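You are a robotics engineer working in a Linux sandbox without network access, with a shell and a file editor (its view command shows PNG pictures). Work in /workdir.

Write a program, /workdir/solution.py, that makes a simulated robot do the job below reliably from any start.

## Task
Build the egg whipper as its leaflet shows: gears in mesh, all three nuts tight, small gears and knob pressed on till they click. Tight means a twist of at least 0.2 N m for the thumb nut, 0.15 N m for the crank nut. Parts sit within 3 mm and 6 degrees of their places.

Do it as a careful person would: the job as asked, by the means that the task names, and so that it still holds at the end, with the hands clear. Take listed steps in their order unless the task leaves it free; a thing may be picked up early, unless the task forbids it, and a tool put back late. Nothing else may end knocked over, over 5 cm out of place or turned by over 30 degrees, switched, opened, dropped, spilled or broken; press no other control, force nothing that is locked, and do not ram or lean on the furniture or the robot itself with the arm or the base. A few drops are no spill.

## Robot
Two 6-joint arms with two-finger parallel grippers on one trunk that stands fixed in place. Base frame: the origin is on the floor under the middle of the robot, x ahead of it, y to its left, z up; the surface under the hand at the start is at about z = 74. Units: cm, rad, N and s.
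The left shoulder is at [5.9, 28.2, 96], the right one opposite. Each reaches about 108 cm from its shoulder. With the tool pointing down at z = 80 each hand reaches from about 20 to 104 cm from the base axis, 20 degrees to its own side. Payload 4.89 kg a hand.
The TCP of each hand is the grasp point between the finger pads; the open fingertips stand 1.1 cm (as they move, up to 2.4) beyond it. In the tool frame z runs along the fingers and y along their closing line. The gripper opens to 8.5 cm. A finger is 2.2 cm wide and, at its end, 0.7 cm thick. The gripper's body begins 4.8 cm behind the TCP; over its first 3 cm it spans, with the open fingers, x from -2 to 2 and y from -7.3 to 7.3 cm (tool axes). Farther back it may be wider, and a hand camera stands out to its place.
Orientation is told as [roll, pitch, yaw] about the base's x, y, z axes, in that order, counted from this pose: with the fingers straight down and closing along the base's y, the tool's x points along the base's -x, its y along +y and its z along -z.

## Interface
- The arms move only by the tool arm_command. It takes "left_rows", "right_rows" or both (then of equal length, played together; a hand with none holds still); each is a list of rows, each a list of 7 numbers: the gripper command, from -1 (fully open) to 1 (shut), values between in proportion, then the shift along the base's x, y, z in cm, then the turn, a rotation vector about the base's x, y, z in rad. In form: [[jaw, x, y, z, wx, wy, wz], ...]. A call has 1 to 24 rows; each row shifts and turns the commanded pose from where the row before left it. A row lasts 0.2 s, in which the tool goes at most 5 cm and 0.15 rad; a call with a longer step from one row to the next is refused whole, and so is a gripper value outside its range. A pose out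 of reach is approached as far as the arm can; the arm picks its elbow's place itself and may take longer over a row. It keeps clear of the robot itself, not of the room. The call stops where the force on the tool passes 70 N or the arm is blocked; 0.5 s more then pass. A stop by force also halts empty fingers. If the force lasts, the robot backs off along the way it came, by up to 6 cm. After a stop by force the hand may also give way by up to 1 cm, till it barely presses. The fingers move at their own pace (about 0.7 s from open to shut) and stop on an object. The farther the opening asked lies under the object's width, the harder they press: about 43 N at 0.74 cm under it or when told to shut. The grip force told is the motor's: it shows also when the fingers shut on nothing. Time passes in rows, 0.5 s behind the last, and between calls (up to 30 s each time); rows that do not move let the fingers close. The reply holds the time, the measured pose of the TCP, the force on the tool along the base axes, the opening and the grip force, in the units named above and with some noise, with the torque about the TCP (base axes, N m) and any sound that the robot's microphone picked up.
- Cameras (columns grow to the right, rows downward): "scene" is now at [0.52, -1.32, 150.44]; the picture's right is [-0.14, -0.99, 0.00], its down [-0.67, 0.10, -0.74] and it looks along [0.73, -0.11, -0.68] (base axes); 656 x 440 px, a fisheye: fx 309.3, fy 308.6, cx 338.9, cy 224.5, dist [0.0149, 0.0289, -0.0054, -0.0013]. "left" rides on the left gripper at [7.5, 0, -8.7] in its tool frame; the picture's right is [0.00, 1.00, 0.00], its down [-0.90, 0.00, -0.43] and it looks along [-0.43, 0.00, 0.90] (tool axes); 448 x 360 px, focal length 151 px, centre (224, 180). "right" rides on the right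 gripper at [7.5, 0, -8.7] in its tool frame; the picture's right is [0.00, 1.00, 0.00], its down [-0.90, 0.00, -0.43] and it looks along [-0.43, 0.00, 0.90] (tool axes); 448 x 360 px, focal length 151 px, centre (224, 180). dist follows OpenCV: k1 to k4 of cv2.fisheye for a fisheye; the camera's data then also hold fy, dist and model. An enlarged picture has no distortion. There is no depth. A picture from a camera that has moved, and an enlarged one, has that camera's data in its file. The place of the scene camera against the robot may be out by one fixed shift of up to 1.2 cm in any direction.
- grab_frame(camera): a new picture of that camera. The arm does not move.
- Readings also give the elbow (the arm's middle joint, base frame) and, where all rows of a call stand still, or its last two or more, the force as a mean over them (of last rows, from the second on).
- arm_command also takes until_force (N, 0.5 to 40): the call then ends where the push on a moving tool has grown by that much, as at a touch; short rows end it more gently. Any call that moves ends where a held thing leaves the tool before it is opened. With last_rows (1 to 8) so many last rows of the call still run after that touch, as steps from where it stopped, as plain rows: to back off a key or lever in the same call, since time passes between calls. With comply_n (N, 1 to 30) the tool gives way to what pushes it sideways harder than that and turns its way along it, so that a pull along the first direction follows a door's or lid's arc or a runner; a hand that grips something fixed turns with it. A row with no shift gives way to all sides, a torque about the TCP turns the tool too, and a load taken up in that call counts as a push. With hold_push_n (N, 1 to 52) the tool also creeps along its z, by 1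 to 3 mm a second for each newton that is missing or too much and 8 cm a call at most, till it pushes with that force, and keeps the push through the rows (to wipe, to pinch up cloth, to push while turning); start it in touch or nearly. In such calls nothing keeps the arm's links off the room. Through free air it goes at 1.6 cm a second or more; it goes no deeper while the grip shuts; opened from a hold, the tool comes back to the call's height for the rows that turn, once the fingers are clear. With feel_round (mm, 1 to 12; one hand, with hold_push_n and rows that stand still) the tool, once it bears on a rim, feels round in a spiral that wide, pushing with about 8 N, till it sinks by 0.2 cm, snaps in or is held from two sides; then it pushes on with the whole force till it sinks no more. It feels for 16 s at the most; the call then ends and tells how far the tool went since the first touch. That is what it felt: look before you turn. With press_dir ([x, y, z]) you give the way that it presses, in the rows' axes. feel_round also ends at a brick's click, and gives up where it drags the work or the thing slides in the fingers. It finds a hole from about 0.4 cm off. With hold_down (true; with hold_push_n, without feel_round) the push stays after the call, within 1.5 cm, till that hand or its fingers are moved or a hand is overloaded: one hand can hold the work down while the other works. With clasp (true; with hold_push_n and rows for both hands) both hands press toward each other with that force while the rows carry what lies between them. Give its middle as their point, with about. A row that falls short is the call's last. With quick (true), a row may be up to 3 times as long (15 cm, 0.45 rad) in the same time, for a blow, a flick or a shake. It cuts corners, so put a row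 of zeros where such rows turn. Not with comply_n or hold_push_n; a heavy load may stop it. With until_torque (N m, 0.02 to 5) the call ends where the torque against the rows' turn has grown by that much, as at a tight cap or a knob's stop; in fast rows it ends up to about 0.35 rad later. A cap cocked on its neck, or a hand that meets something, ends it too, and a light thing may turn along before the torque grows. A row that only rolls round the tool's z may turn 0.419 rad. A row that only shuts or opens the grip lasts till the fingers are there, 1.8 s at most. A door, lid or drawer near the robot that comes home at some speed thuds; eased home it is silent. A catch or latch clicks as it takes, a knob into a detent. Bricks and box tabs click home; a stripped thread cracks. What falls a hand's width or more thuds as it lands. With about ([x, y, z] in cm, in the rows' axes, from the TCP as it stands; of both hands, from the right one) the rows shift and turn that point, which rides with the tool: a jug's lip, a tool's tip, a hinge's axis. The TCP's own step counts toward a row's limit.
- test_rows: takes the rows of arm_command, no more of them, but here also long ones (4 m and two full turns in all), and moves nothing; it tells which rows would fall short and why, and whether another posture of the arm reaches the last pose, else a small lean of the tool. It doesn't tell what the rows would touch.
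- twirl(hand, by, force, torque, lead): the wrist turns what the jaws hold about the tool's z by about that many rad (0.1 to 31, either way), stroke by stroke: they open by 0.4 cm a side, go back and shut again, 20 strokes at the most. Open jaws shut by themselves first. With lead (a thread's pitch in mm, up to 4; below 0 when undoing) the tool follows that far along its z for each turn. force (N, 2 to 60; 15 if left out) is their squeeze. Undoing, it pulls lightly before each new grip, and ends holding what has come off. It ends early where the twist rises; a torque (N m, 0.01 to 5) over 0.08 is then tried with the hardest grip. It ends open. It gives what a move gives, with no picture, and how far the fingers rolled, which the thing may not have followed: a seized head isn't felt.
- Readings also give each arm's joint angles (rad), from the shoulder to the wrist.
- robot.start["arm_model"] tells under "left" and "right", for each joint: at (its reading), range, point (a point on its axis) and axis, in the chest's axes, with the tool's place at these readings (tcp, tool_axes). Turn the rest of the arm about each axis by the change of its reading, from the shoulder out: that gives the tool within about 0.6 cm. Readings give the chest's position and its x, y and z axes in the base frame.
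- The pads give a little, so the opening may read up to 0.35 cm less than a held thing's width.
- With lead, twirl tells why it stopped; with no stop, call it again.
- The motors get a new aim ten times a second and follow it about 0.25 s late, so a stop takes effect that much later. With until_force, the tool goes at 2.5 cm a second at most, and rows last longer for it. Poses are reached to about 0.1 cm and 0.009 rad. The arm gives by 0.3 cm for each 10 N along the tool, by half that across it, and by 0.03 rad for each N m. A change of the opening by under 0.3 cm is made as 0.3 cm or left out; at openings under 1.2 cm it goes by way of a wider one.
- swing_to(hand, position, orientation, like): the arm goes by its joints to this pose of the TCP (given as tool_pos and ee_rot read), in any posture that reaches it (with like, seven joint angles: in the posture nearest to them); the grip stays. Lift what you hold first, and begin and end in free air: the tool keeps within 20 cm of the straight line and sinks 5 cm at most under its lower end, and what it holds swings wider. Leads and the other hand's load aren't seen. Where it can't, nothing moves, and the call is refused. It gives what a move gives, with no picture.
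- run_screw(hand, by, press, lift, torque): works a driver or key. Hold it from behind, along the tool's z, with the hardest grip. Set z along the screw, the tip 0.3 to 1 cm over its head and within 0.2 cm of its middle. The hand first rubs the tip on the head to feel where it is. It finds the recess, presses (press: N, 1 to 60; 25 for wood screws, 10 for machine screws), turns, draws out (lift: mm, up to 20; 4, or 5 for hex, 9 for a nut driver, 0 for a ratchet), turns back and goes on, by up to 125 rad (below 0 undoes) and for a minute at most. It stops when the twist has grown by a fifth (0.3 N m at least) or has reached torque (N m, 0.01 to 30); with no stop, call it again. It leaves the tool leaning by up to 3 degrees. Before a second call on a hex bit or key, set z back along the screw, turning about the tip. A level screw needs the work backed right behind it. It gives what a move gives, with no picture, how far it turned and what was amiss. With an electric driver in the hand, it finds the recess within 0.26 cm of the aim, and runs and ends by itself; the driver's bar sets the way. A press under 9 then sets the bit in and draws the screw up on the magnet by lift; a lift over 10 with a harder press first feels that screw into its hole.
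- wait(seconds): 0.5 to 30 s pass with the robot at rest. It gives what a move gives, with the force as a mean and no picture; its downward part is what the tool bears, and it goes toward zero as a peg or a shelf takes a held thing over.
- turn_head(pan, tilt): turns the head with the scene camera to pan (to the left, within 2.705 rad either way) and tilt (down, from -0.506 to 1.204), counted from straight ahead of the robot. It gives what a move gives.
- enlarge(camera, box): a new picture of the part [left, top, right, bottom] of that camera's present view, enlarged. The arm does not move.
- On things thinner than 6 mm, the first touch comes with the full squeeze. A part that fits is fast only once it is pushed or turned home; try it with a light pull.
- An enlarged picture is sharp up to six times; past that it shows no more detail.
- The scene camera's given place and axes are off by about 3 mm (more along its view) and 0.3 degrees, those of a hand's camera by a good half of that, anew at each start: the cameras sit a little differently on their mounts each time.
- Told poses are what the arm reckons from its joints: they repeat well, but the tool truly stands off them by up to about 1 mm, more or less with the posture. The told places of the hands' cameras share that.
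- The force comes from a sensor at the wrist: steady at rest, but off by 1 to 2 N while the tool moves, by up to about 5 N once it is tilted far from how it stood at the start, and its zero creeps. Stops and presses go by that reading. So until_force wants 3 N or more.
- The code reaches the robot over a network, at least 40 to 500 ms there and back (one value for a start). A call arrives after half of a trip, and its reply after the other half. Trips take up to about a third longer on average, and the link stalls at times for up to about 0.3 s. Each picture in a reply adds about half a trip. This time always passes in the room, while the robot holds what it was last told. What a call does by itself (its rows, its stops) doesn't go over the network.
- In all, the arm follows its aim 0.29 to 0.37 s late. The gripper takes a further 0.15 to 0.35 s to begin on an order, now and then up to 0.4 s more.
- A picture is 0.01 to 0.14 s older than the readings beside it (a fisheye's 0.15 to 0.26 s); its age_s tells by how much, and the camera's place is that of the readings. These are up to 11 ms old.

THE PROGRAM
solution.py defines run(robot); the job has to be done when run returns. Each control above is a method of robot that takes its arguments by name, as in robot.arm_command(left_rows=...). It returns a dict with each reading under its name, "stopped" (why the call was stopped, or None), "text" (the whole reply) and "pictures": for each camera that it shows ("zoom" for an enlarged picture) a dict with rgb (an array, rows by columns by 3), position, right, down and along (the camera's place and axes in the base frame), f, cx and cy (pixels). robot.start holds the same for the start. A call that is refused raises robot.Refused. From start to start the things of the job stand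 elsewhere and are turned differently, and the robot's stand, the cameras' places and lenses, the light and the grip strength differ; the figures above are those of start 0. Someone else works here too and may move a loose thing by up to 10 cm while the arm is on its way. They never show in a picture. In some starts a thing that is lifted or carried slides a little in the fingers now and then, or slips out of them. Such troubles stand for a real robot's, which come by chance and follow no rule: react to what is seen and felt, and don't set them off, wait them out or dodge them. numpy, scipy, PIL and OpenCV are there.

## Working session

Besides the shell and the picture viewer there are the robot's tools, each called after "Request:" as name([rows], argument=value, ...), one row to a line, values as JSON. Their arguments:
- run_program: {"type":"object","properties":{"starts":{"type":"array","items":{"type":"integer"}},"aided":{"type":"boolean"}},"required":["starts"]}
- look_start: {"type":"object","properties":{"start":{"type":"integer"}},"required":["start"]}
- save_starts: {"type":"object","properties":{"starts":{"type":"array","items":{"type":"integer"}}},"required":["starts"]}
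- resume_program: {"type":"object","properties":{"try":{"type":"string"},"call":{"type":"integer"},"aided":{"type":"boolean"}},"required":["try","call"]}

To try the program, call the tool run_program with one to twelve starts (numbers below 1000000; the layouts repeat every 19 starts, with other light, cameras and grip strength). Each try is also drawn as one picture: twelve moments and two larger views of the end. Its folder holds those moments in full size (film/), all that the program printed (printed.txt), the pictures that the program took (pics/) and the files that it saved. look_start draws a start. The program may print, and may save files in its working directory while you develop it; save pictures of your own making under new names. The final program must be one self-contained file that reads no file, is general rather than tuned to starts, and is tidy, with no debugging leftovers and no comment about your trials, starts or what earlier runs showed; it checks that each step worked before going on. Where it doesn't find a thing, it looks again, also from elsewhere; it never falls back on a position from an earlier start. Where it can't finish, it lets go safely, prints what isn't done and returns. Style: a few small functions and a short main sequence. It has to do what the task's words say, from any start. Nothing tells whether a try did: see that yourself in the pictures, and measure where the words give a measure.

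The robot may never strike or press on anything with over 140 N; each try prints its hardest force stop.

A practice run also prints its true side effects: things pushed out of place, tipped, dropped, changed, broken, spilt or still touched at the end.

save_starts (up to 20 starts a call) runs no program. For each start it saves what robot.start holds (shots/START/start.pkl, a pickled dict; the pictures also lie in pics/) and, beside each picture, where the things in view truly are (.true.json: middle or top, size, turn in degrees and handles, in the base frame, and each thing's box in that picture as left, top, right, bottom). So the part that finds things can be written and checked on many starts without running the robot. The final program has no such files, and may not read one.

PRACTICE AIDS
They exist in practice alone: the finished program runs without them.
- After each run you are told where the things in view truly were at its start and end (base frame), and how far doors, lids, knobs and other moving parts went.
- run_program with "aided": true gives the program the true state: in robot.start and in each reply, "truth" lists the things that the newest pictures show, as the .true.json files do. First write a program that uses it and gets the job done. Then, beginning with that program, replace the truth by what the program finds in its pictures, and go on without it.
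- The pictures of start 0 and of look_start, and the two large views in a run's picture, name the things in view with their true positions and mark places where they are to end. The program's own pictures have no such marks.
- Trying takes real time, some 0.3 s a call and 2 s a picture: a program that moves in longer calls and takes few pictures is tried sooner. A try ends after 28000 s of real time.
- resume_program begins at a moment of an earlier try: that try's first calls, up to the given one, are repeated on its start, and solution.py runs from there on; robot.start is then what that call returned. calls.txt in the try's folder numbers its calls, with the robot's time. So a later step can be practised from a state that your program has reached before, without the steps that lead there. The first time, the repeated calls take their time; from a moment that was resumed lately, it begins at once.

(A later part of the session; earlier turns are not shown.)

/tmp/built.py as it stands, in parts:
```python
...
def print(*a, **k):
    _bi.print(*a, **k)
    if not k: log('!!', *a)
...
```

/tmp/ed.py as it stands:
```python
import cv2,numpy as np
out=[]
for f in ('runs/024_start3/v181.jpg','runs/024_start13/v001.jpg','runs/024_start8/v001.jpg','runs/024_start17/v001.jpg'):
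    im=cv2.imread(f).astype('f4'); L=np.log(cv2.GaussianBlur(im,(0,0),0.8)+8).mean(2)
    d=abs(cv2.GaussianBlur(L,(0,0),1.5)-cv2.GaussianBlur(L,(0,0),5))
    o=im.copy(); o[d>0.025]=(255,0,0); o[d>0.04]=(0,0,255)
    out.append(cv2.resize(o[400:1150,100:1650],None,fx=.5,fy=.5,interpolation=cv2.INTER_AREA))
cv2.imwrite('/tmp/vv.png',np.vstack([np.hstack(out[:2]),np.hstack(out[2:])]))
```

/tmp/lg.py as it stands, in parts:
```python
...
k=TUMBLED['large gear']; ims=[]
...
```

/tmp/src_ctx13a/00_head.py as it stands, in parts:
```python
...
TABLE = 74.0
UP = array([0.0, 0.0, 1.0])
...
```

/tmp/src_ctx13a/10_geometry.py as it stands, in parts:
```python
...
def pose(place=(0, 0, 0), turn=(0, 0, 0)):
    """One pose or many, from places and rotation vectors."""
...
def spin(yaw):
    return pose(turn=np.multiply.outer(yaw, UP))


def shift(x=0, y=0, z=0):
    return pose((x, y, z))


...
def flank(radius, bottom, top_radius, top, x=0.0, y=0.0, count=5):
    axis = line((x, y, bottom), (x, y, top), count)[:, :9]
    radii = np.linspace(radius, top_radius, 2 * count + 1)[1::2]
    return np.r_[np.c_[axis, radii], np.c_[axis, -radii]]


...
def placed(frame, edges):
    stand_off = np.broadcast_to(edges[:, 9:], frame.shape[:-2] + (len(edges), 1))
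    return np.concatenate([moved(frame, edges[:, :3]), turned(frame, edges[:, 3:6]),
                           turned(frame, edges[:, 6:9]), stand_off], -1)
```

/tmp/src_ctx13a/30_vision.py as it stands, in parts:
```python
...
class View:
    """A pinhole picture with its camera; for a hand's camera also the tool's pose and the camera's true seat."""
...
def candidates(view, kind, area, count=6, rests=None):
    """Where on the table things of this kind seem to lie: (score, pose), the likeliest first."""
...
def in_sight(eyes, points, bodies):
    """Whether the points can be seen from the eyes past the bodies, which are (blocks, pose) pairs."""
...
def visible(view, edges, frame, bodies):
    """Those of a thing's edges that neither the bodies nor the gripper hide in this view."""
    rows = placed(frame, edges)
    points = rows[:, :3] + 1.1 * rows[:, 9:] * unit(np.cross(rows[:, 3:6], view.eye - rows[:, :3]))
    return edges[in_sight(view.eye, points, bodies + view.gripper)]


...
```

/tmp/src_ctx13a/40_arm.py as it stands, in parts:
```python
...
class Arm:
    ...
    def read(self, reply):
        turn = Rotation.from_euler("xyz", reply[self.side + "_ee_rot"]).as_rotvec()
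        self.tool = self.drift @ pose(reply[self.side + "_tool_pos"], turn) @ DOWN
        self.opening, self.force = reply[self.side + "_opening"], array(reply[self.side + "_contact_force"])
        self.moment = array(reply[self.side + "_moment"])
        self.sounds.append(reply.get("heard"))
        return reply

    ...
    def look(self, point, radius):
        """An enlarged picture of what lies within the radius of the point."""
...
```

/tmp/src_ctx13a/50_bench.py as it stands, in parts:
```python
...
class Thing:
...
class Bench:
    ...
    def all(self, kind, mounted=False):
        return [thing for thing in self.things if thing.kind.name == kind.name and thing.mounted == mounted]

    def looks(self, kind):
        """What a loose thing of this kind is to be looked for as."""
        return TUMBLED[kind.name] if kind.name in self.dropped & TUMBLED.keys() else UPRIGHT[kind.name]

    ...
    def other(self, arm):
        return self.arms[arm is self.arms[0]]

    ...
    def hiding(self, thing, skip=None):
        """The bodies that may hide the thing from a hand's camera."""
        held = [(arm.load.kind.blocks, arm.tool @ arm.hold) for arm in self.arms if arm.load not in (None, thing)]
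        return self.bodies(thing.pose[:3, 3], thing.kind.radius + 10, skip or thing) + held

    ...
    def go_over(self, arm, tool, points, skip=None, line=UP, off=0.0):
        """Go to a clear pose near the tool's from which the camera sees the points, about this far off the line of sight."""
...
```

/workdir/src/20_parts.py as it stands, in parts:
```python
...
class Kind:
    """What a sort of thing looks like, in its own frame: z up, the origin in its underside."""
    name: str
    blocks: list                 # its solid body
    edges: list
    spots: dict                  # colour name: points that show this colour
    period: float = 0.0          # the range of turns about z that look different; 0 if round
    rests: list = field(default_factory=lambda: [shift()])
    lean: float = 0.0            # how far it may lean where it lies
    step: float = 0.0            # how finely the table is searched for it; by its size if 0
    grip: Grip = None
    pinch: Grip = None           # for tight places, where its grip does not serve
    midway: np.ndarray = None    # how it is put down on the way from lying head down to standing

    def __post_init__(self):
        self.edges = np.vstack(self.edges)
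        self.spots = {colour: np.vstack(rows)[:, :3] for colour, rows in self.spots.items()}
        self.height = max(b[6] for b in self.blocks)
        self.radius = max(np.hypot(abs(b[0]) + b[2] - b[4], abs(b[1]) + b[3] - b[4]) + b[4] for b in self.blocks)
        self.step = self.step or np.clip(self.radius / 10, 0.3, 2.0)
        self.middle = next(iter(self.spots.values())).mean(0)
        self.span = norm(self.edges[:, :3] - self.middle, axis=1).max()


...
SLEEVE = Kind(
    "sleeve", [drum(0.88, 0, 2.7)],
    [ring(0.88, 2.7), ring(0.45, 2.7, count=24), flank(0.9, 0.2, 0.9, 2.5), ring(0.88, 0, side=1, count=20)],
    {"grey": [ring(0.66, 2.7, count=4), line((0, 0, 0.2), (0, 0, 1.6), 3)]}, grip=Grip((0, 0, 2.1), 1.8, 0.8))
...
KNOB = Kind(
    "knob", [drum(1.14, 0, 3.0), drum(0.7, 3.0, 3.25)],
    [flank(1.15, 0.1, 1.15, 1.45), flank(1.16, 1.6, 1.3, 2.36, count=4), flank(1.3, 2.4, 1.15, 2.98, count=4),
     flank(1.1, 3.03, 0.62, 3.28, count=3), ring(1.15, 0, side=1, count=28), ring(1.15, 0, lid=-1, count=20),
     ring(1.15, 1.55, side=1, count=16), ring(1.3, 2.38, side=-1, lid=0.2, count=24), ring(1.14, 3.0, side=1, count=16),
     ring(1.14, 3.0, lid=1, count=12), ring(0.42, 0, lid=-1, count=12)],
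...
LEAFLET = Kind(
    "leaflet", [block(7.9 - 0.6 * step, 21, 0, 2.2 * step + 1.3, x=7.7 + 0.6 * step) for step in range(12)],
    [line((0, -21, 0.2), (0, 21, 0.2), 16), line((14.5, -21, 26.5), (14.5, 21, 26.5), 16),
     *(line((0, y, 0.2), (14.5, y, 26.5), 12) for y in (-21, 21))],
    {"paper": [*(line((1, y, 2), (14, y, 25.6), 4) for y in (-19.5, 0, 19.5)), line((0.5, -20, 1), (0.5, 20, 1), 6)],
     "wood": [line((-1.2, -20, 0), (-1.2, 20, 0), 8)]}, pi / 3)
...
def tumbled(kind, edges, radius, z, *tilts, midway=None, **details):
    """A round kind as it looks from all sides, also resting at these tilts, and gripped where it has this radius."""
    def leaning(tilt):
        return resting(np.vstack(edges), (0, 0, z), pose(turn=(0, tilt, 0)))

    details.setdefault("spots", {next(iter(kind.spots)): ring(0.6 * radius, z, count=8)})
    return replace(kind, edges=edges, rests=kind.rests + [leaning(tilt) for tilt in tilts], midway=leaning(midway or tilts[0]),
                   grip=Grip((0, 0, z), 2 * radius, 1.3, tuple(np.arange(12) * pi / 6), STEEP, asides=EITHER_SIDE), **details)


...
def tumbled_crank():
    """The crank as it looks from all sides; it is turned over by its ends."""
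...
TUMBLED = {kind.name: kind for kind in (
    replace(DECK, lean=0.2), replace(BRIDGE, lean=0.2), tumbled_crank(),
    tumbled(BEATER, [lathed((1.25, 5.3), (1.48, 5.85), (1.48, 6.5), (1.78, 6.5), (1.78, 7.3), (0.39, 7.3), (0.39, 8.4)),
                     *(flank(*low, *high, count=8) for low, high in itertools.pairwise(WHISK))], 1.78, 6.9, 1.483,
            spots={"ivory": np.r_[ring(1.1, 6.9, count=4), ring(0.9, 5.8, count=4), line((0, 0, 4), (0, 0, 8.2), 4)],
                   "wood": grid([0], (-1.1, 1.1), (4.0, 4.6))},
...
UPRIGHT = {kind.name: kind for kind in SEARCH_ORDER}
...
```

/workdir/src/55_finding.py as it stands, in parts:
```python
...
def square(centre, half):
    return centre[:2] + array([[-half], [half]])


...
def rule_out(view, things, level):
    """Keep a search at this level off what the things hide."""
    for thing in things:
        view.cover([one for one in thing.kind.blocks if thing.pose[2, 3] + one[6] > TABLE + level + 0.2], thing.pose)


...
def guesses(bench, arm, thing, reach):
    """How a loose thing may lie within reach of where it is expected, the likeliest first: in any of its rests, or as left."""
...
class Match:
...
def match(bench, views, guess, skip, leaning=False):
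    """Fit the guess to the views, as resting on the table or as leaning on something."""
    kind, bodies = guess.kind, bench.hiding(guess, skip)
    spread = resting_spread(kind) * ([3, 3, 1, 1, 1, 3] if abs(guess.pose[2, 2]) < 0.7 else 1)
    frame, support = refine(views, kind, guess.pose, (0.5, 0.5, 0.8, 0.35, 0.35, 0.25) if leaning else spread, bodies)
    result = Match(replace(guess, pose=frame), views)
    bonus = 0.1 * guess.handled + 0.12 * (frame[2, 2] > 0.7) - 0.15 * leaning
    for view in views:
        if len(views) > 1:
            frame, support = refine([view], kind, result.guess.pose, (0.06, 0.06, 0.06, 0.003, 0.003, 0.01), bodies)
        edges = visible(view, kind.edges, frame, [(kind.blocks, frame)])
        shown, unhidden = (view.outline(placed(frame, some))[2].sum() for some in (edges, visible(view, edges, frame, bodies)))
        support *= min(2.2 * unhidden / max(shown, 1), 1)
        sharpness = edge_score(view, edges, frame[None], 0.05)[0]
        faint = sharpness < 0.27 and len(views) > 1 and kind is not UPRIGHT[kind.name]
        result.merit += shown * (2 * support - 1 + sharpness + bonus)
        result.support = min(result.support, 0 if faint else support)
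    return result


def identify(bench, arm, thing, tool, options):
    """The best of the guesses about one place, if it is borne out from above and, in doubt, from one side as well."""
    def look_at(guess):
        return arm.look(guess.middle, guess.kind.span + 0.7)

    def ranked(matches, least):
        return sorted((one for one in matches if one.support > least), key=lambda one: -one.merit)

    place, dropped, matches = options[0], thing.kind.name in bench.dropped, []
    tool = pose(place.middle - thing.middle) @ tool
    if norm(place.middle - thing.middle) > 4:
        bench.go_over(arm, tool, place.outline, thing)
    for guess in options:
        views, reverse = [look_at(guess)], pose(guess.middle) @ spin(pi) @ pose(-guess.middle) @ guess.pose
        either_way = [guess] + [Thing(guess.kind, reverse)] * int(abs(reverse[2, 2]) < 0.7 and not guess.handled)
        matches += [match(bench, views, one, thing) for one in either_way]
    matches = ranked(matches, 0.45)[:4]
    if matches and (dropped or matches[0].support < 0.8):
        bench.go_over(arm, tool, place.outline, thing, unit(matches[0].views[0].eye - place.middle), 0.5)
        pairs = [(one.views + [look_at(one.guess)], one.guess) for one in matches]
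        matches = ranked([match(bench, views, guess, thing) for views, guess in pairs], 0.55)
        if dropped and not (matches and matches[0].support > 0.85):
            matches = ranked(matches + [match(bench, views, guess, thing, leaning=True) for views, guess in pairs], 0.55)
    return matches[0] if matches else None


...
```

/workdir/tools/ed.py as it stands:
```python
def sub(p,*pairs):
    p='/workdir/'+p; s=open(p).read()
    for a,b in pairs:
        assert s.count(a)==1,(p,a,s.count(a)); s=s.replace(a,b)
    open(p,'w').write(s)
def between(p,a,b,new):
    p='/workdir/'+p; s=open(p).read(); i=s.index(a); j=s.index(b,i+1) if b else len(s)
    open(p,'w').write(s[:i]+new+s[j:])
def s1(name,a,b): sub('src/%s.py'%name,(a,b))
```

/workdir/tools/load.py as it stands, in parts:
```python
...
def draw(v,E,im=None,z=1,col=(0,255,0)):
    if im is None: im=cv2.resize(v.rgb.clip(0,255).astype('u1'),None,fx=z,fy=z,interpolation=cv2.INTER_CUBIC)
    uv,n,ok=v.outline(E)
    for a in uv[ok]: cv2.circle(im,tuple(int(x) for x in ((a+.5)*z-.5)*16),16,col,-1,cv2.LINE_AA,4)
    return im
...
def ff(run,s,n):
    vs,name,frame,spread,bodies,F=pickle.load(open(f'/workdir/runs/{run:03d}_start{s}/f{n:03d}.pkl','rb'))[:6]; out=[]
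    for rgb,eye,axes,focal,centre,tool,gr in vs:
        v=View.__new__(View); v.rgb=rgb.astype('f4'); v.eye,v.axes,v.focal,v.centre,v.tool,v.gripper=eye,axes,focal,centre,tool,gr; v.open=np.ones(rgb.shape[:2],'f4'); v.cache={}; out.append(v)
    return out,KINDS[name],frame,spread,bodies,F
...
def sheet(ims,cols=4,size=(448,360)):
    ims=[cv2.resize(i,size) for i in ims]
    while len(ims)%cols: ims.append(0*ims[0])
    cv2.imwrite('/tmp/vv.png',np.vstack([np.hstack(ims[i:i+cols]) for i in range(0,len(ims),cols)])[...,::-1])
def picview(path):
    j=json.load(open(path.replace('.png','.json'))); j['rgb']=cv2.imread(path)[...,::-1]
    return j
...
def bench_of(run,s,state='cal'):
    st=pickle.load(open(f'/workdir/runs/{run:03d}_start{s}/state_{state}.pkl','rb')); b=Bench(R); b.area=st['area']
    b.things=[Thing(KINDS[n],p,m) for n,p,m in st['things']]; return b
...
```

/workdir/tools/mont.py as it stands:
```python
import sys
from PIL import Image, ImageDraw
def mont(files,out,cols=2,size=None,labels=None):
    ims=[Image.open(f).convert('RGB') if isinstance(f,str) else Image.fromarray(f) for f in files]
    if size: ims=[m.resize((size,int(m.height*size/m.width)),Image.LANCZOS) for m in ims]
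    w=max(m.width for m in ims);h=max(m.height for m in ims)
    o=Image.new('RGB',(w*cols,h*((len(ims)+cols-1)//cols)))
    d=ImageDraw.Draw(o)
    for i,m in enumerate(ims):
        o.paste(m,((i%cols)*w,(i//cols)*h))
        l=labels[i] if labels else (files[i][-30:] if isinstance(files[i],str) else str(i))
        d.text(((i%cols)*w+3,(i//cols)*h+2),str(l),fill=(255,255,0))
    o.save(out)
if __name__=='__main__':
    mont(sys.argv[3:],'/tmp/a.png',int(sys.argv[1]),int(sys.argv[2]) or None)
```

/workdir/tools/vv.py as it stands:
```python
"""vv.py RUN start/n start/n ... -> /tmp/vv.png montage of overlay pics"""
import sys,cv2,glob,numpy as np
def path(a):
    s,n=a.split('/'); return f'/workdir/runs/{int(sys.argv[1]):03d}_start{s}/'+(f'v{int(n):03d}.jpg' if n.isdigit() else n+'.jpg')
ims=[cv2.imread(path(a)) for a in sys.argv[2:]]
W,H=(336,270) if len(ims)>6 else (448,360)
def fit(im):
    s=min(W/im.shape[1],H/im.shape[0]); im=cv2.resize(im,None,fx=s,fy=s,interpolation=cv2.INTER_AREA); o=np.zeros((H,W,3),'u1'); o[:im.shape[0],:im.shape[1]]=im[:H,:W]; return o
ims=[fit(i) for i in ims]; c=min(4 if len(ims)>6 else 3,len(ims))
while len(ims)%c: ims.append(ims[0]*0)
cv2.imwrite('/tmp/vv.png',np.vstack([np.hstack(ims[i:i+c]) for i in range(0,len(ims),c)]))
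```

View /tmp/vv.png

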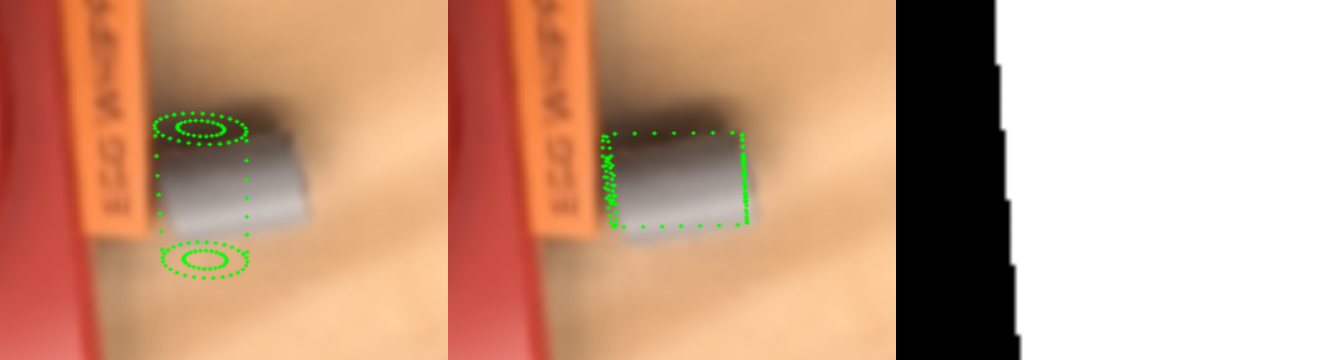

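```bash
cd /workdir; cat > /tmp/e.py <<'E'
exec(open('/workdir/tools/ed.py').read())
s1('55_finding','(support > 0.4)\n','(support > 0.2)\n')
s1('20_parts','''(0.88, 2.7), (0.45, 2.7))], 0.9''','''(0.88, 2.7), (0.45, 2.7)), flank(0.9, 0, 0.9, 2.7, count=24)], 0.9''')
between('src/55_finding.py','def guesses(','@dataclass\nclass Match','''def guesses(bench, arm, thing, near, reach):
    """How a loose thing may lie within reach of a point, in any of its rests; the likeliest first."""
    def excludes(other):
        sure = other.mounted or other.kind.name == kind.name
        return other is not thing and (sure or kind.name in bench.dropped and (other.kind.grip or other.kind is LEAFLET))

    kind, level, rated = bench.looks(thing.kind), bench.level(near), []
    wide = arm.look(near, kind.span + reach + 1)
    rule_out(wide, filter(excludes, bench.things), level)
    for rest in shift(z=level) @ kind.rests:
        for rank, (score, frame) in enumerate(candidates(wide, kind, square(near, reach + 1), 3, [rest])):
            guess = Thing(kind, frame)
            hidden = 1 - in_sight(wide.eye, guess.outline, bench.hiding(guess, thing)).mean()
            rated.append((score - 0.08 * rank - 0.3 * hidden - 0.01 * norm(guess.middle - near), guess))
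    rated.sort(key=lambda one: -one[0])
    return [guess for score, guess in rated[:6] if score > rated[0][0] - 0.3]


''')
s1('55_finding','''        bench.go_over(arm, tool, place.outline, thing)
    for guess''','''        bench.go_over(arm, tool, place.outline, thing)
        options = options[:2] + guesses(bench, arm, thing, place.middle, 1.5)
    for guess''')
s1('55_finding','''        options = guesses(bench, arm, thing, reach)
''','''        as_left = [Thing(bench.looks(thing.kind), thing.pose, handled=True)] * (thing.handled and reach < 5)
        options = as_left + guesses(bench, arm, thing, thing.middle, reach)
''')
E
python3 /tmp/e.py; cat > /tmp/a.py <<'E'
exec(open('/workdir/tools/load.py').read())
p=picview('/workdir/runs/040_start4/pics/351_zoom.png'); p.setdefault('f',p.get('fx')); v=View(p)
b=bench_of(40,4,'s07'); k=TUMBLED['sleeve']; rule_out(v,[t for t in b.things if t.mounted or t.kind.grip and t.kind is not SLEEVE],0)
for sc,fr in candidates(v,k,square(array([51.8,7.2]),13),3,[k.rests[1]]): print(round(sc,2),fr[:3,3],fr[:3,2])
E
OMP_NUM_THREADS=1 python3 /tmp/a.py; sed -n '/!! Trouble: dropped/,$p' runs/040_start16/log.txt | grep -E "DROP|INSPECT|Trouble|RECOVERED|pick |set down" | cut -c1-150 | sed -n '14,75p'
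```

```text
0.51 [58.149  7.347 74.88 ] [0.364 0.931 0.   ]
0.49 [59.085  9.903 74.88 ] [-0.328 -0.945  0.   ]
0.4 [59.6    9.134 74.88 ] [-0.687 -0.727  0.   ]
  pick left sleeve [73.344 43.813 73.986] tilt 0
DROP 0 sleeve at [68.323 -9.043 95.146] call 303
!! Trouble: dropped on purpose.
  INSPECT sleeve False [68.3   -9.131 74.   ] tilt 0 TRUE [([67.7, 2.2, 85.1], 0)]
  INSPECT sleeve True [39.546 12.582 74.866] tilt 90 TRUE [([40.6, 11.9, 74.9], 90)]
  pick left sleeve [39.546 12.582 74.866] tilt 49
  set down at [41.957 -6.528 74.   ] axis [0. 0. 1.]
  INSPECT sleeve True [42.141 -6.667 73.976] tilt 0 TRUE [([42.1, -6.5, 75.3], 0)]
  pick right sleeve [42.141 -6.667 73.976] tilt 0
RECOVERED 0 x in 139 s
  pick left bridge [72.56  17.103 75.416] tilt 1
  pick left thumb nut [69.967 31.594 74.013] tilt 0
DROP 0 thumb nut at [70.087 -4.986 96.68 ] call 426
!! Trouble: dropped on purpose.
  INSPECT thumb nut False [70.055 -4.999 74.   ] tilt 0 TRUE [([68.8, -4.9, 88.0], 4)]
  INSPECT thumb nut True [85.924 34.981 73.966] tilt 0 TRUE [([85.9, 35.1, 74.8], 0)]
  pick left thumb nut [85.924 34.981 73.966] tilt 0
RECOVERED 0 x in 259 s
  INSPECT thumb nut False [55.894 10.945 75.36 ] tilt 90 TRUE [([67.8, 2.2, 88.0], 0)]
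  INSPECT thumb nut False [ 73.88  -19.908  74.   ] tilt 0 TRUE [([68.7, -4.9, 88.0], 0)]
  INSPECT thumb nut False [73.482  9.873 75.36 ] tilt 90 TRUE [([67.8, 2.2, 88.0], 0)]
  INSPECT thumb nut False [ 83.699 -21.729  74.   ] tilt 0 TRUE [([68.7, -4.9, 88.0], 0)]
  INSPECT thumb nut True [ 78.812 -36.978  75.347] tilt 90 TRUE [([68.7, -4.9, 88.0], 0)]
  pick right thumb nut [ 78.812 -36.978  75.347] tilt 0
!! Trouble: the thumb nut has moved.
  INSPECT thumb nut False [ 78.812 -36.978  75.347] tilt 90 TRUE [([68.7, -4.9, 88.0], 0)]
  INSPECT thumb nut False [66.02  10.337 75.36 ] tilt 90 TRUE [([67.8, 2.2, 88.0], 0)]
  INSPECT thumb nut False [ 73.957 -19.923  74.   ] tilt 0 TRUE [([68.7, -4.9, 88.0], 0)]
  INSPECT thumb nut False [74.037  9.851 75.36 ] tilt 90 TRUE [([67.8, 2.2, 88.0], 0)]
  INSPECT thumb nut False [54.246 11.925 74.   ] tilt 0 TRUE [([67.8, 2.2, 88.0], 0)]
  INSPECT thumb nut False [69.552 10.072 75.36 ] tilt 90 TRUE [([67.8, 2.2, 88.0], 0)]
  INSPECT thumb nut False [ 83.68  -21.722  74.   ] tilt 0 TRUE [([68.7, -4.9, 88.0], 0)]
  INSPECT thumb nut False [ 73.504 -37.701  75.5  ] tilt 180 TRUE [([68.7, -4.9, 88.0], 0)]
  INSPECT thumb nut False [ 67.019 -15.734  85.056] tilt 90 TRUE [([68.7, -4.9, 88.0], 0)]
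  INSPECT thumb nut True [68.749 -5.028 87.237] tilt 0 TRUE [([68.7, -4.9, 88.0], 0)]
  pick right thumb nut [68.749 -5.028 87.237] tilt 0
RECOVERED 0 x in 513 s
  pick left crank [86.37   4.863 73.986] tilt 0
  pick right crank nut [ 83.147 -10.496  74.005] tilt 0
DROP 0 crank nut at [81.873 -7.808 89.284] call 823
!! Trouble: dropped on purpose.
  INSPECT crank nut True [80.128 -7.379 75.537] tilt 180 TRUE []
  pick right crank nut [80.128 -7.379 75.537] tilt 49
  set down at [ 59.84  -30.019  75.21 ] axis [ 0.866 -0.501  0.   ]
  INSPECT crank nut True [ 60.134 -29.755  75.227] tilt 90 TRUE []
  pick right crank nut [ 60.134 -29.755  75.227] tilt 39
  set down at [ 50.474 -39.029  74.   ] axis [0. 0. 1.]
  INSPECT crank nut True [ 50.598 -39.115  74.054] tilt 0 TRUE []
  pick right crank nut [ 50.598 -39.115  74.054] tilt 0
RECOVERED 0 x in 379 s
  pick left knob [89.136 22.715 75.141] tilt 0
  set down at [73.86  36.935 75.15 ] axis [0.997 0.037 0.06 ]
  pick left knob [73.799 37.154 75.139] tilt 39
  set down at [75.482 37.262 74.   ] axis [0. 0. 1.]
  pick left knob [75.861 37.179 74.016] tilt 0
DROP 0 knob at [70.635  6.705 99.   ] call 1027
!! Trouble: dropped on purpose.
  INSPECT knob True [70.243  4.163 75.117] tilt 87 TRUE []
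  pick left knob [70.243  4.163 75.117] tilt 32
!! Trouble: the knob has moved.
  INSPECT knob False [70.243  4.163 75.117] tilt 87 TRUE []
  INSPECT knob True [ 79.418 -37.78   73.861] tilt 23 TRUE []
```

```bash
cd /workdir; awk '/DROP 0 knob/{f=1} f' runs/040_start16/log.txt | grep -E "DROP|INSPECT|Trouble|RECOVERED|pick |set down|overview|n=2 sup=0.[5-9]" | cut -c1-130 | head -50; echo; awk '/DROP 0 knob/{f=1} f' runs/040_start13/log.txt | grep -E "DROP|INSPECT|Trouble|RECOVERED|pick |set down" | cut -c1-150 | head -40
```

```text
DROP 0 knob at [70.635  6.705 99.   ] call 1027
!! Trouble: dropped on purpose.
  v797 fit knob n=2 sup=0.58 at [70.243  4.163 75.117] d=[ 0.074 -0.067 -0.04 ] tilt=[0.411 0.91 ] dyaw=0.047
  v806 fit knob n=2 sup=0.58 at [70.257  4.177 75.163] d=[ 0.088 -0.053  0.006] tilt=[0.408 0.912] dyaw=0.050
  INSPECT knob True [70.243  4.163 75.117] tilt 87 TRUE []
  v815 overview
  pick left knob [70.243  4.163 75.117] tilt 32
!! Trouble: the knob has moved.
  v868 fit knob n=2 sup=0.52 at [70.934  5.92  73.239] d=[-0.055  0.615 -0.769] tilt=[ 0.059 -0.059] dyaw=0.001
  INSPECT knob False [70.243  4.163 75.117] tilt 87 TRUE []
  v874 overview
  v902 fit knob n=2 sup=0.64 at [ 78.815 -37.716  74.015] d=[ 0.059 -0.055  0.002] tilt=[0. 0.] dyaw=-0.000
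  v911 fit knob n=2 sup=0.65 at [ 79.418 -37.78   73.861] d=[ 0.663 -0.119 -0.152] tilt=[0.393 0.068] dyaw=-0.000
  INSPECT knob True [ 79.418 -37.78   73.861] tilt 23 TRUE []
  v914 overview
  pick right knob [ 79.418 -37.78   73.861] tilt 17
!! Trouble: the knob has moved.
  v927 fit knob n=2 sup=0.54 at [ 80.301 -37.988  73.857] d=[-0.311 -0.238 -0.144] tilt=[0.091 0.242] dyaw=-0.000
  v935 fit knob n=2 sup=0.54 at [ 80.669 -37.706  73.996] d=[-0.06   0.001  0.001] tilt=[0. 0.] dyaw=0.000
  INSPECT knob False [ 79.418 -37.78   73.861] tilt 23 TRUE []
  v943 overview
  v973 fit knob n=2 sup=0.51 at [ 79.092 -37.137  73.438] d=[ 0.188  0.766 -0.555] tilt=[-0.032 -0.127] dyaw=-0.000
  INSPECT knob False [ 78.589 -40.072  75.15 ] tilt 87 TRUE []
  INSPECT knob False [55.681 10.856 75.15 ] tilt 87 TRUE []
  v1019 fit knob n=2 sup=0.51 at [71.323  5.766 74.059] d=[ 0.271 -0.355  0.069] tilt=[-0.105 -0.096] dyaw=0.000
  INSPECT knob False [70.479  6.034 74.   ] tilt 0 TRUE []
  v1048 fit knob n=2 sup=0.59 at [71.09   5.481 74.018] d=[0.061 0.078 0.012] tilt=[0.001 0.   ] dyaw=0.000
  v1051 fit knob n=2 sup=0.52 at [71.117  5.996 73.984] d=[-0.158 -0.092 -0.01 ] tilt=[-0. -0.] dyaw=-0.000
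  v1054 fit knob n=2 sup=0.50 at [70.941  3.982 75.151] d=[0.935 0.396 0.001] tilt=[0.099 0.993] dyaw=0.311
  v1057 fit knob n=2 sup=0.56 at [71.076  5.344 74.023] d=[ 0.046 -0.059  0.017] tilt=[-0.01   0.091] dyaw=0.000
  v1060 fit knob n=2 sup=0.51 at [70.875  6.126 74.507] d=[-0.401  0.039  0.513] tilt=[ 0.086 -0.23 ] dyaw=0.000
  INSPECT knob True [71.076  5.344 74.023] tilt 5 TRUE []
  v1066 overview
  pick left knob [71.076  5.344 74.023] tilt 32
  set down at [ 44.564 -11.997  74.   ] axis [0. 0. 1.]
  v1085 fit knob n=2 sup=0.84 at [ 45.727 -15.679  75.207] d=[0.018 0.006 0.032] tilt=[-0.259  0.964] dyaw=0.007
  INSPECT knob True [ 45.727 -15.679  75.207] tilt 87 TRUE []
  v1094 overview
  pick right knob [ 45.727 -15.679  75.207] tilt 49
  v1095 fit knob n=2 sup=0.78 at [ 45.714 -15.613  75.201] d=[-0.013  0.066 -0.007] tilt=[-0.257  0.964] dyaw=-0.002
  set down at [41.001  9.981 74.   ] axis [0. 0. 1.]
  v1114 fit knob n=2 sup=0.85 at [40.91  10.057 74.002] d=[ 0.009 -0.011 -0.016] tilt=[-0.001 -0.   ] dyaw=0.000
  v1117 fit knob n=2 sup=0.84 at [40.909 10.061 73.989] d=[ 0.006 -0.012 -0.035] tilt=[-0.001 -0.   ] dyaw=-0.000
  INSPECT knob True [40.91  10.057 74.002] tilt 0 TRUE []
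  pick left knob [40.91  10.057 74.002] tilt 0
  v1120 fit knob n=2 sup=0.84 at [40.91  10.067 74.04 ] d=[-0.     0.01   0.037] tilt=[-0.001 -0.   ] dyaw=0.000
RECOVERED 0 x in 461 s
  pick right funnel [ 91.162 -31.885  73.966] tilt 0
  pick right strainer [ 91.784 -46.246  73.977] tilt 0

DROP 0 knob at [ 56.261 -25.613  88.498] call 906
!! Trouble: dropped on purpose.
  INSPECT knob True [ 54.181 -32.051  75.445] tilt 94 TRUE []
  pick right knob [ 54.181 -32.051  75.445] tilt 39
!! Trouble: the right hand was stopped on its way down.
  INSPECT knob False [ 40.956 -33.972  74.   ] tilt 0 TRUE []
  INSPECT knob True [ 40.892 -32.204  74.487] tilt 29 TRUE []
  pick right knob [ 40.892 -32.204  74.487] tilt 29
!! Trouble: the knob does not go in.
  set down at [ 50.556 -23.484  74.   ] axis [0. 0. 1.]
  INSPECT knob True [ 50.262 -23.601  74.252] tilt 5 TRUE []
  pick right knob [ 50.262 -23.601  74.252] tilt 5
!! Trouble: the knob does not go in.
  set down at [ 50.535 -23.444  74.   ] axis [0. 0. 1.]
  INSPECT knob True [ 50.207 -23.543  74.177] tilt 5 TRUE []
  pick right knob [ 50.207 -23.543  74.177] tilt 5
!! Trouble: the right arm stopped: stopped in row 8 (right hand): the held thing left the tool; the commanded pose is now the measured one.
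  INSPECT knob False [ 63.959 -11.976  74.   ] tilt 0 TRUE []
  INSPECT knob True [ 43.161 -15.567  75.142] tilt 87 TRUE []
  pick right knob [ 43.161 -15.567  75.142] tilt 17
  set down at [ 60.331 -25.145  75.15 ] axis [0.99  0.127 0.06 ]
  INSPECT knob True [ 60.247 -24.883  75.205] tilt 87 TRUE []
  pick right knob [ 60.247 -24.883  75.205] tilt 39
  set down at [ 61.91  -24.641  74.   ] axis [0. 0. 1.]
  INSPECT knob True [ 61.974 -24.676  74.088] tilt 0 TRUE []
  pick right knob [ 61.974 -24.676  74.088] tilt 0
RECOVERED 0 x in 657 s
  pick right funnel [ 96.185 -32.363  73.954] tilt 11
  pick right strainer [ 96.723 -45.771  74.043] tilt 0
```

```bash
cd /workdir; awk '/DROP 0 knob/{f=1} f' runs/040_start13/log.txt | grep -E -A3 "pick " | grep -E "pick|fit knob|stopped" | cut -c1-200 | head -14;  awk '/DROP 0 knob/{f=1} f' runs/040_start13/log.txt | grep -E "n=2 sup=0.[5-9]" | cut -c1-90 | head -12
```

```text
  pick right knob [ 54.181 -32.051  75.445] tilt 39
  v568 fit knob n=2 sup=0.52 at [ 54.185 -32.053  75.424] d=[ 0.003 -0.002 -0.021] tilt=[0.146 0.987] dyaw=0.003
  v569 fit knob n=1 sup=0.71 at [ 54.255 -31.961  75.389] d=[ 0.073  0.09  -0.056] tilt=[0.136 0.988] dyaw=0.013
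  pick right knob [ 40.892 -32.204  74.487] tilt 29
  v632 fit knob n=2 sup=0.66 at [ 40.893 -32.204  74.48 ] d=[ 0.    -0.    -0.007] tilt=[ 0.047 -0.488] dyaw=-0.007
  v633 fit knob n=1 sup=0.70 at [ 40.904 -32.206  74.453] d=[ 0.012 -0.002 -0.034] tilt=[ 0.041 -0.488] dyaw=-0.020
  pick right knob [ 50.262 -23.601  74.252] tilt 5
  v688 fit knob n=2 sup=0.63 at [ 50.271 -23.612  74.28 ] d=[ 0.008 -0.012  0.028] tilt=[0.072 0.033] dyaw=-0.000
  v689 fit knob n=1 sup=0.67 at [ 50.286 -23.616  74.267] d=[ 0.023 -0.015  0.015] tilt=[0.071 0.033] dyaw=-0.000
  pick right knob [ 50.207 -23.543  74.177] tilt 5
  v738 fit knob n=2 sup=0.65 at [ 50.259 -23.564  74.189] d=[ 0.052 -0.021  0.013] tilt=[0.088 0.029] dyaw=-0.004
  v739 fit knob n=1 sup=0.62 at [ 50.261 -23.603  74.194] d=[ 0.054 -0.06   0.018] tilt=[0.088 0.029] dyaw=-0.004
  pick right knob [ 43.161 -15.567  75.142] tilt 17
  v794 fit knob n=2 sup=0.84 at [ 43.175 -15.579  75.184] d=[ 0.014 -0.012  0.042] tilt=[0.99  0.129] dyaw=-0.003
  v564 fit knob n=2 sup=0.56 at [ 54.181 -32.051  75.445] d=[ 0.034 -0.051  0.292] tilt=[0
  v568 fit knob n=2 sup=0.52 at [ 54.185 -32.053  75.424] d=[ 0.003 -0.002 -0.021] tilt=[0
  v586 fit knob n=2 sup=0.51 at [ 40.736 -32.413  74.158] d=[-0.215  0.252  0.166] tilt=[ 
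  v629 fit knob n=2 sup=0.62 at [ 40.892 -32.204  74.487] d=[-0.1    0.44   0.481] tilt=[ 
  v632 fit knob n=2 sup=0.66 at [ 40.893 -32.204  74.48 ] d=[ 0.    -0.    -0.007] tilt=[ 
  v682 fit knob n=2 sup=0.61 at [ 50.578 -23.457  74.021] d=[0.059 0.035 0.022] tilt=[0. 0
  v685 fit knob n=2 sup=0.63 at [ 50.262 -23.601  74.252] d=[-0.257 -0.108  0.253] tilt=[0
  v688 fit knob n=2 sup=0.63 at [ 50.271 -23.612  74.28 ] d=[ 0.008 -0.012  0.028] tilt=[0
  v732 fit knob n=2 sup=0.50 at [ 50.571 -23.427  74.003] d=[-0.006  0.066  0.009] tilt=[0
  v735 fit knob n=2 sup=0.65 at [ 50.207 -23.543  74.177] d=[-0.37  -0.05   0.182] tilt=[0
  v738 fit knob n=2 sup=0.65 at [ 50.259 -23.564  74.189] d=[ 0.052 -0.021  0.013] tilt=[0
  v784 fit knob n=2 sup=0.85 at [ 43.161 -15.567  75.142] d=[-0.008  0.019 -0.005] tilt=[0
```

```bash
cd /workdir; python3 tools/vv.py 40 13/564 13/569 13/629 13/633 13/685 13/689 16/797 16/1057
```

```text
(no output)
```

View /tmp/vv.png

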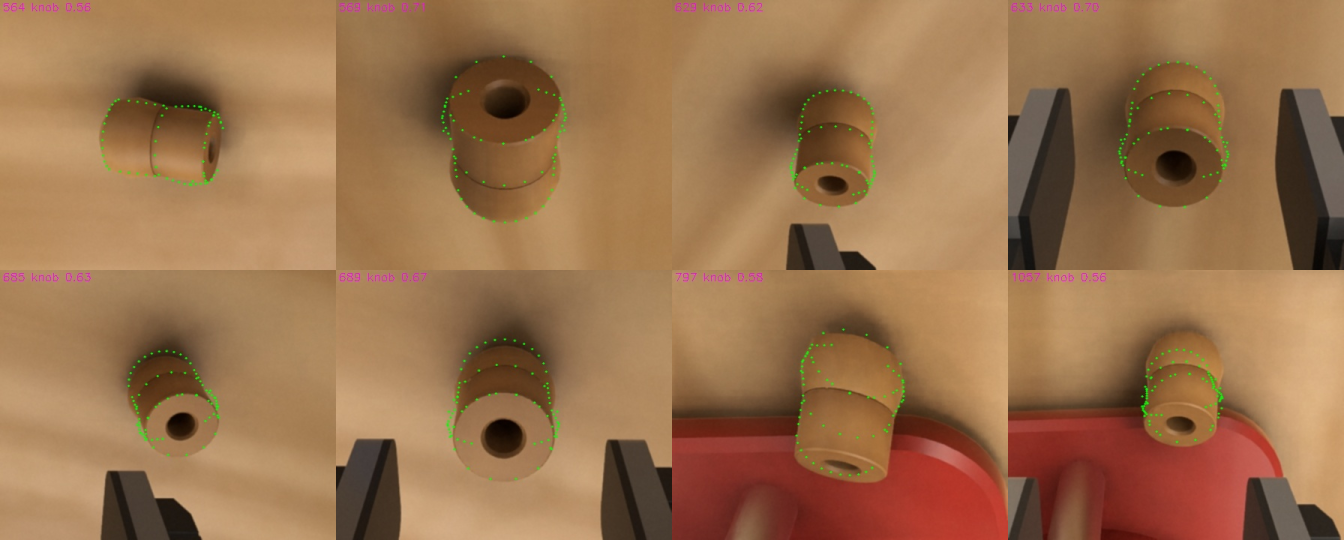

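```bash
cd /workdir; awk '/DROP 0 knob/{f=1} f' runs/040_start13/log.txt | grep "fit knob" | head -42 | cut -c1-125 | awk '{print $1,$4,$5,$0}' | sed -E 's/ +v[0-9]+ fit knob n=. sup=.....//' | cut -c1-110
```

```text
v555 n=1 sup=0.31at [ 54.513 -29.345  73.997] d=[ 0.048  0.002 -0.003] tilt=[0. 0.] dyaw=0.000
v556 n=1 sup=0.56at [ 54.147 -32.     75.153] d=[ 0.631 -0.663  0.003] tilt=[0.16  0.985] dyaw=0.274
v557 n=1 sup=0.28at [ 54.791 -27.694  75.149] d=[-0.153  0.564 -0.001] tilt=[-0.148 -0.987] dyaw=0.286
v558 n=1 sup=0.27at [ 53.541 -29.334  75.15 ] d=[ 0.297  0.244 -0.   ] tilt=[ 0.989 -0.136] dyaw=-0.056
v559 n=1 sup=0.28at [ 56.419 -29.783  75.15 ] d=[-0.208  0.067  0.   ] tilt=[-0.983  0.176] dyaw=-0.097
v560 n=1 sup=0.26at [ 55.724 -30.007  74.   ] d=[ 0.168  0.043 -0.   ] tilt=[0. 0.] dyaw=0.000
v561 n=2 sup=0.49at [ 54.097 -32.041  75.197] d=[-0.051 -0.041  0.045] tilt=[0.199 0.978] dyaw=-0.040
v562 n=1 sup=0.49at [ 54.097 -32.038  75.197] d=[ 0.     0.003 -0.   ] tilt=[0.199 0.978] dyaw=-0.000
v563 n=1 sup=0.51at [ 54.104 -32.051  75.205] d=[ 0.007 -0.01   0.008] tilt=[0.2   0.978] dyaw=-0.001
v564 n=2 sup=0.56at [ 54.181 -32.051  75.445] d=[ 0.034 -0.051  0.292] tilt=[0.149 0.986] dyaw=0.011
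v565 n=1 sup=0.59at [ 54.18  -32.051  75.439] d=[-0.001  0.    -0.006] tilt=[0.149 0.986] dyaw=0.001
v566 n=1 sup=0.60at [ 54.183 -32.053  75.446] d=[ 0.002 -0.002  0.001] tilt=[0.149 0.986] dyaw=-0.000
v568 n=2 sup=0.52at [ 54.185 -32.053  75.424] d=[ 0.003 -0.002 -0.021] tilt=[0.146 0.987] dyaw=0.003
v569 n=1 sup=0.71at [ 54.255 -31.961  75.389] d=[ 0.073  0.09  -0.056] tilt=[0.136 0.988] dyaw=0.013
v570 n=1 sup=0.79at [ 54.21  -31.985  75.393] d=[ 0.001 -0.018  0.009] tilt=[0.135 0.988] dyaw=0.004
v571 n=1 sup=0.81at [ 54.19  -32.132  75.353] d=[-0.089 -0.017  0.134] tilt=[0.137 0.988] dyaw=0.002
v572 n=1 sup=0.79at [ 54.114 -32.205  75.32 ] d=[-0.133 -0.082  0.211] tilt=[0.165 0.983] dyaw=-0.029
v573 n=1 sup=0.78at [ 54.148 -32.222  75.336] d=[-0.152 -0.046  0.206] tilt=[0.155 0.985] dyaw=-0.016
v574 n=1 sup=0.82at [ 54.169 -31.981  78.393] d=[0.004 0.001 0.003] tilt=[0.135 0.988] dyaw=-0.000
v575 n=1 sup=0.63at [ 40.951 -32.664  73.993] d=[ 0.003 -0.001 -0.007] tilt=[-0. -0.] dyaw=0.000
v576 n=1 sup=0.29at [ 41.73  -31.622  75.146] d=[ 0.34  -0.02  -0.004] tilt=[-0.304 -0.951] dyaw=0.240
v577 n=1 sup=0.27at [ 39.829 -34.163  75.149] d=[ 0.211  0.334 -0.001] tilt=[0.475 0.878] dyaw=0.054
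v578 n=1 sup=0.32at [ 39.843 -33.083  75.146] d=[-0.005  0.133 -0.004] tilt=[0.99  0.129] dyaw=-0.028
v579 n=1 sup=0.21at [ 43.513 -32.608  75.151] d=[0.314 0.074 0.001] tilt=[-0.955 -0.289] dyaw=0.136
v580 n=1 sup=0.36at [ 41.101 -33.845  74.003] d=[0.096 0.092 0.003] tilt=[0. 0.] dyaw=-0.000
v581 n=1 sup=0.20at [ 39.171 -32.9    75.147] d=[ 0.02  -0.444 -0.003] tilt=[0.996 0.068] dyaw=0.082
v582 n=1 sup=0.35at [ 42.023 -32.829  75.151] d=[-0.522 -0.326  0.001] tilt=[-0.992 -0.108] dyaw=0.122
v583 n=2 sup=0.26at [ 40.938 -32.664  73.986] d=[-0.012  0.    -0.007] tilt=[-0. -0.] dyaw=0.000
v584 n=1 sup=0.63at [ 40.946 -32.666  73.984] d=[ 0.007 -0.002 -0.002] tilt=[-0. -0.] dyaw=0.000
v585 n=1 sup=0.28at [ 40.935 -32.659  73.985] d=[-0.003  0.005 -0.002] tilt=[-0. -0.] dyaw=0.000
v586 n=2 sup=0.51at [ 40.736 -32.413  74.158] d=[-0.215  0.252  0.166] tilt=[ 0.094 -0.406] dyaw=-0.000
v587 n=1 sup=0.73at [ 40.737 -32.413  74.155] d=[ 0.001 -0.001 -0.003] tilt=[ 0.094 -0.406] dyaw=0.000
v588 n=1 sup=0.51at [ 40.733 -32.409  74.159] d=[-0.003  0.003  0.   ] tilt=[ 0.094 -0.406] dyaw=-0.000
v589 n=1 sup=0.56at [ 40.97  -32.631  73.999] d=[-0.067 -0.005 -0.001] tilt=[-0. -0.] dyaw=0.000
v590 n=1 sup=0.27at [ 39.206 -33.23   75.151] d=[ 0.157 -0.409  0.001] tilt=[0.996 0.058] dyaw=-0.073
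v591 n=1 sup=0.30at [ 41.899 -32.645  75.152] d=[-0.514 -0.27   0.002] tilt=[-0.962 -0.268] dyaw=0.140
v592 n=1 sup=0.25at [ 39.129 -34.241  75.149] d=[ 0.073 -0.113 -0.001] tilt=[0.728 0.683] dyaw=0.108
v593 n=1 sup=0.22at [ 41.486 -32.428  75.153] d=[-0.283 -0.341  0.003] tilt=[-0.782 -0.62 ] dyaw=0.025
v594 n=1 sup=0.34at [ 40.647 -31.717  75.151] d=[ 0.02  -0.148  0.001] tilt=[ 0.174 -0.983] dyaw=0.059
v595 n=1 sup=0.25at [ 41.087 -34.317  75.147] d=[ 0.069  0.624 -0.003] tilt=[-0.157  0.986] dyaw=0.043
v596 n=2 sup=0.39at [ 41.028 -32.591  73.994] d=[ 0.058  0.04  -0.004] tilt=[-0. -0.] dyaw=0.000
v597 n=1 sup=0.50at [ 41.003 -32.605  73.993] d=[-0.025 -0.015 -0.001] tilt=[-0. -0.] dyaw=-0.000
```

```bash
cd /workdir; cat > /tmp/e.py <<'E'
exec(open('/workdir/tools/ed.py').read())
s1('55_finding','''        views, reverse = [look_at(guess)], pose(guess.middle) @ spin(pi) @ pose(-guess.middle) @ guess.pose
        either_way = [guess] + [Thing(guess.kind, reverse)] * int(abs(reverse[2, 2]) < 0.7 and not guess.handled)
        matches += [match(bench, views, one, thing) for one in either_way]
''','''        matches.append(match(bench, [look_at(guess)], guess, thing))
        fitted, views = matches[-1].guess, matches[-1].views
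        if abs(fitted.pose[2, 2]) < 0.7 and not fitted.handled:
            reverse = pose(fitted.middle) @ spin(pi) @ pose(-fitted.middle) @ fitted.pose
            matches.append(match(bench, views, Thing(fitted.kind, reverse), thing))
''')
s1('55_finding','''        faint = sharpness < 0.27 and len(views) > 1 and kind is not UPRIGHT[kind.name]
''','''        faint = sharpness < kind.sharpness and len(views) > 1
''')
s1('20_parts','''    midway: np.ndarray = None    # how it is put down on the way from lying head down to standing
''','''    midway: np.ndarray = None    # how it is put down on the way from lying head down to standing
    sharpness: float = 0.0       # the least that its edges have in a close view
''')
s1('20_parts','''midway=leaning(midway or tilts[0]),
''','''midway=leaning(midway or tilts[0]), sharpness=0.27,
''')
s1('20_parts','''lean=0.2), tumbled_crank(),
''','''lean=0.2), tumbled_crank(),
    replace(KNOB, rests=[*KNOB.rests, pose(KNOB.height * UP, (0, pi, 0))], midway=KNOB.rests[0]),
''')
E
python3 /tmp/e.py; cat > /tmp/a.py <<'E'
exec(open('/workdir/tools/load.py').read())
b=bench_of(40,13,'s13'); k=TUMBLED['knob']; kn=b.all(KNOB)[0]; ims=[]
def show(m,tag):
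    print(tag,'merit %.0f sup %.2f'%(m.merit,m.support),m.guess.pose[:3,3],m.guess.pose[:3,2]); v=m.views[-1]; F=m.guess.pose
    ims.append(draw(v,placed(F,visible(v,k.edges,F,[(k.blocks,F)]))))
for n in (556,561):
    vs,_,fr,sp,bo,F=ff(40,13,n); m=match(b,vs,Thing(k,fr),kn); show(m,'as is'); f=m.guess
    show(match(b,vs,Thing(k,pose(f.middle)@spin(pi)@pose(-f.middle)@f.pose),kn),'reverse')
for n in (682,732):
    vs,_,fr,sp,bo,F=ff(40,13,n); show(match(b,vs,Thing(k,fr,handled=True),kn),'standing')
    show(match(b,vs,Thing(k,shift(*fr[:2,3],TABLE)@k.rests[2]),kn),'head down')
vs,_,fr,sp,bo,F=ff(40,16,1114); show(match(b,vs,Thing(k,fr,handled=True),kn),'true standing'); show(match(b,vs,Thing(k,shift(*fr[:2,3],TABLE)@k.rests[2]),kn),'false head down')
sheet(ims[:8],4,(336,270))
E
OMP_NUM_THREADS=1 python3 /tmp/a.py
```

```text
as is merit 31 sup 0.62 [ 54.126 -32.     75.147] [0.166 0.984 0.06 ]
reverse merit 70 sup 0.86 [ 54.637 -29.092  75.165] [-0.143 -0.988  0.06 ]
as is merit 34 sup 0.49 [ 54.098 -32.041  75.194] [0.197 0.979 0.06 ]
reverse merit 189 sup 0.86 [ 54.633 -29.091  75.212] [-0.142 -0.988  0.06 ]
standing merit 97 sup 0.56 [ 50.569 -23.411  74.065] [0. 0. 1.]
head down merit 153 sup 0.77 [ 50.48  -23.502  77.198] [-0. -0. -1.]
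standing merit 84 sup 0.47 [ 50.571 -23.426  74.004] [0. 0. 1.]
head down merit 179 sup 0.91 [ 50.468 -23.466  77.169] [-0. -0. -1.]
true standing merit 173 sup 0.86 [40.91  10.058 74.   ] [-0.001 -0.     1.   ]
false head down merit 87 sup 0.41 [40.848  9.976 77.205] [ 0.     0.001 -1.   ]
```

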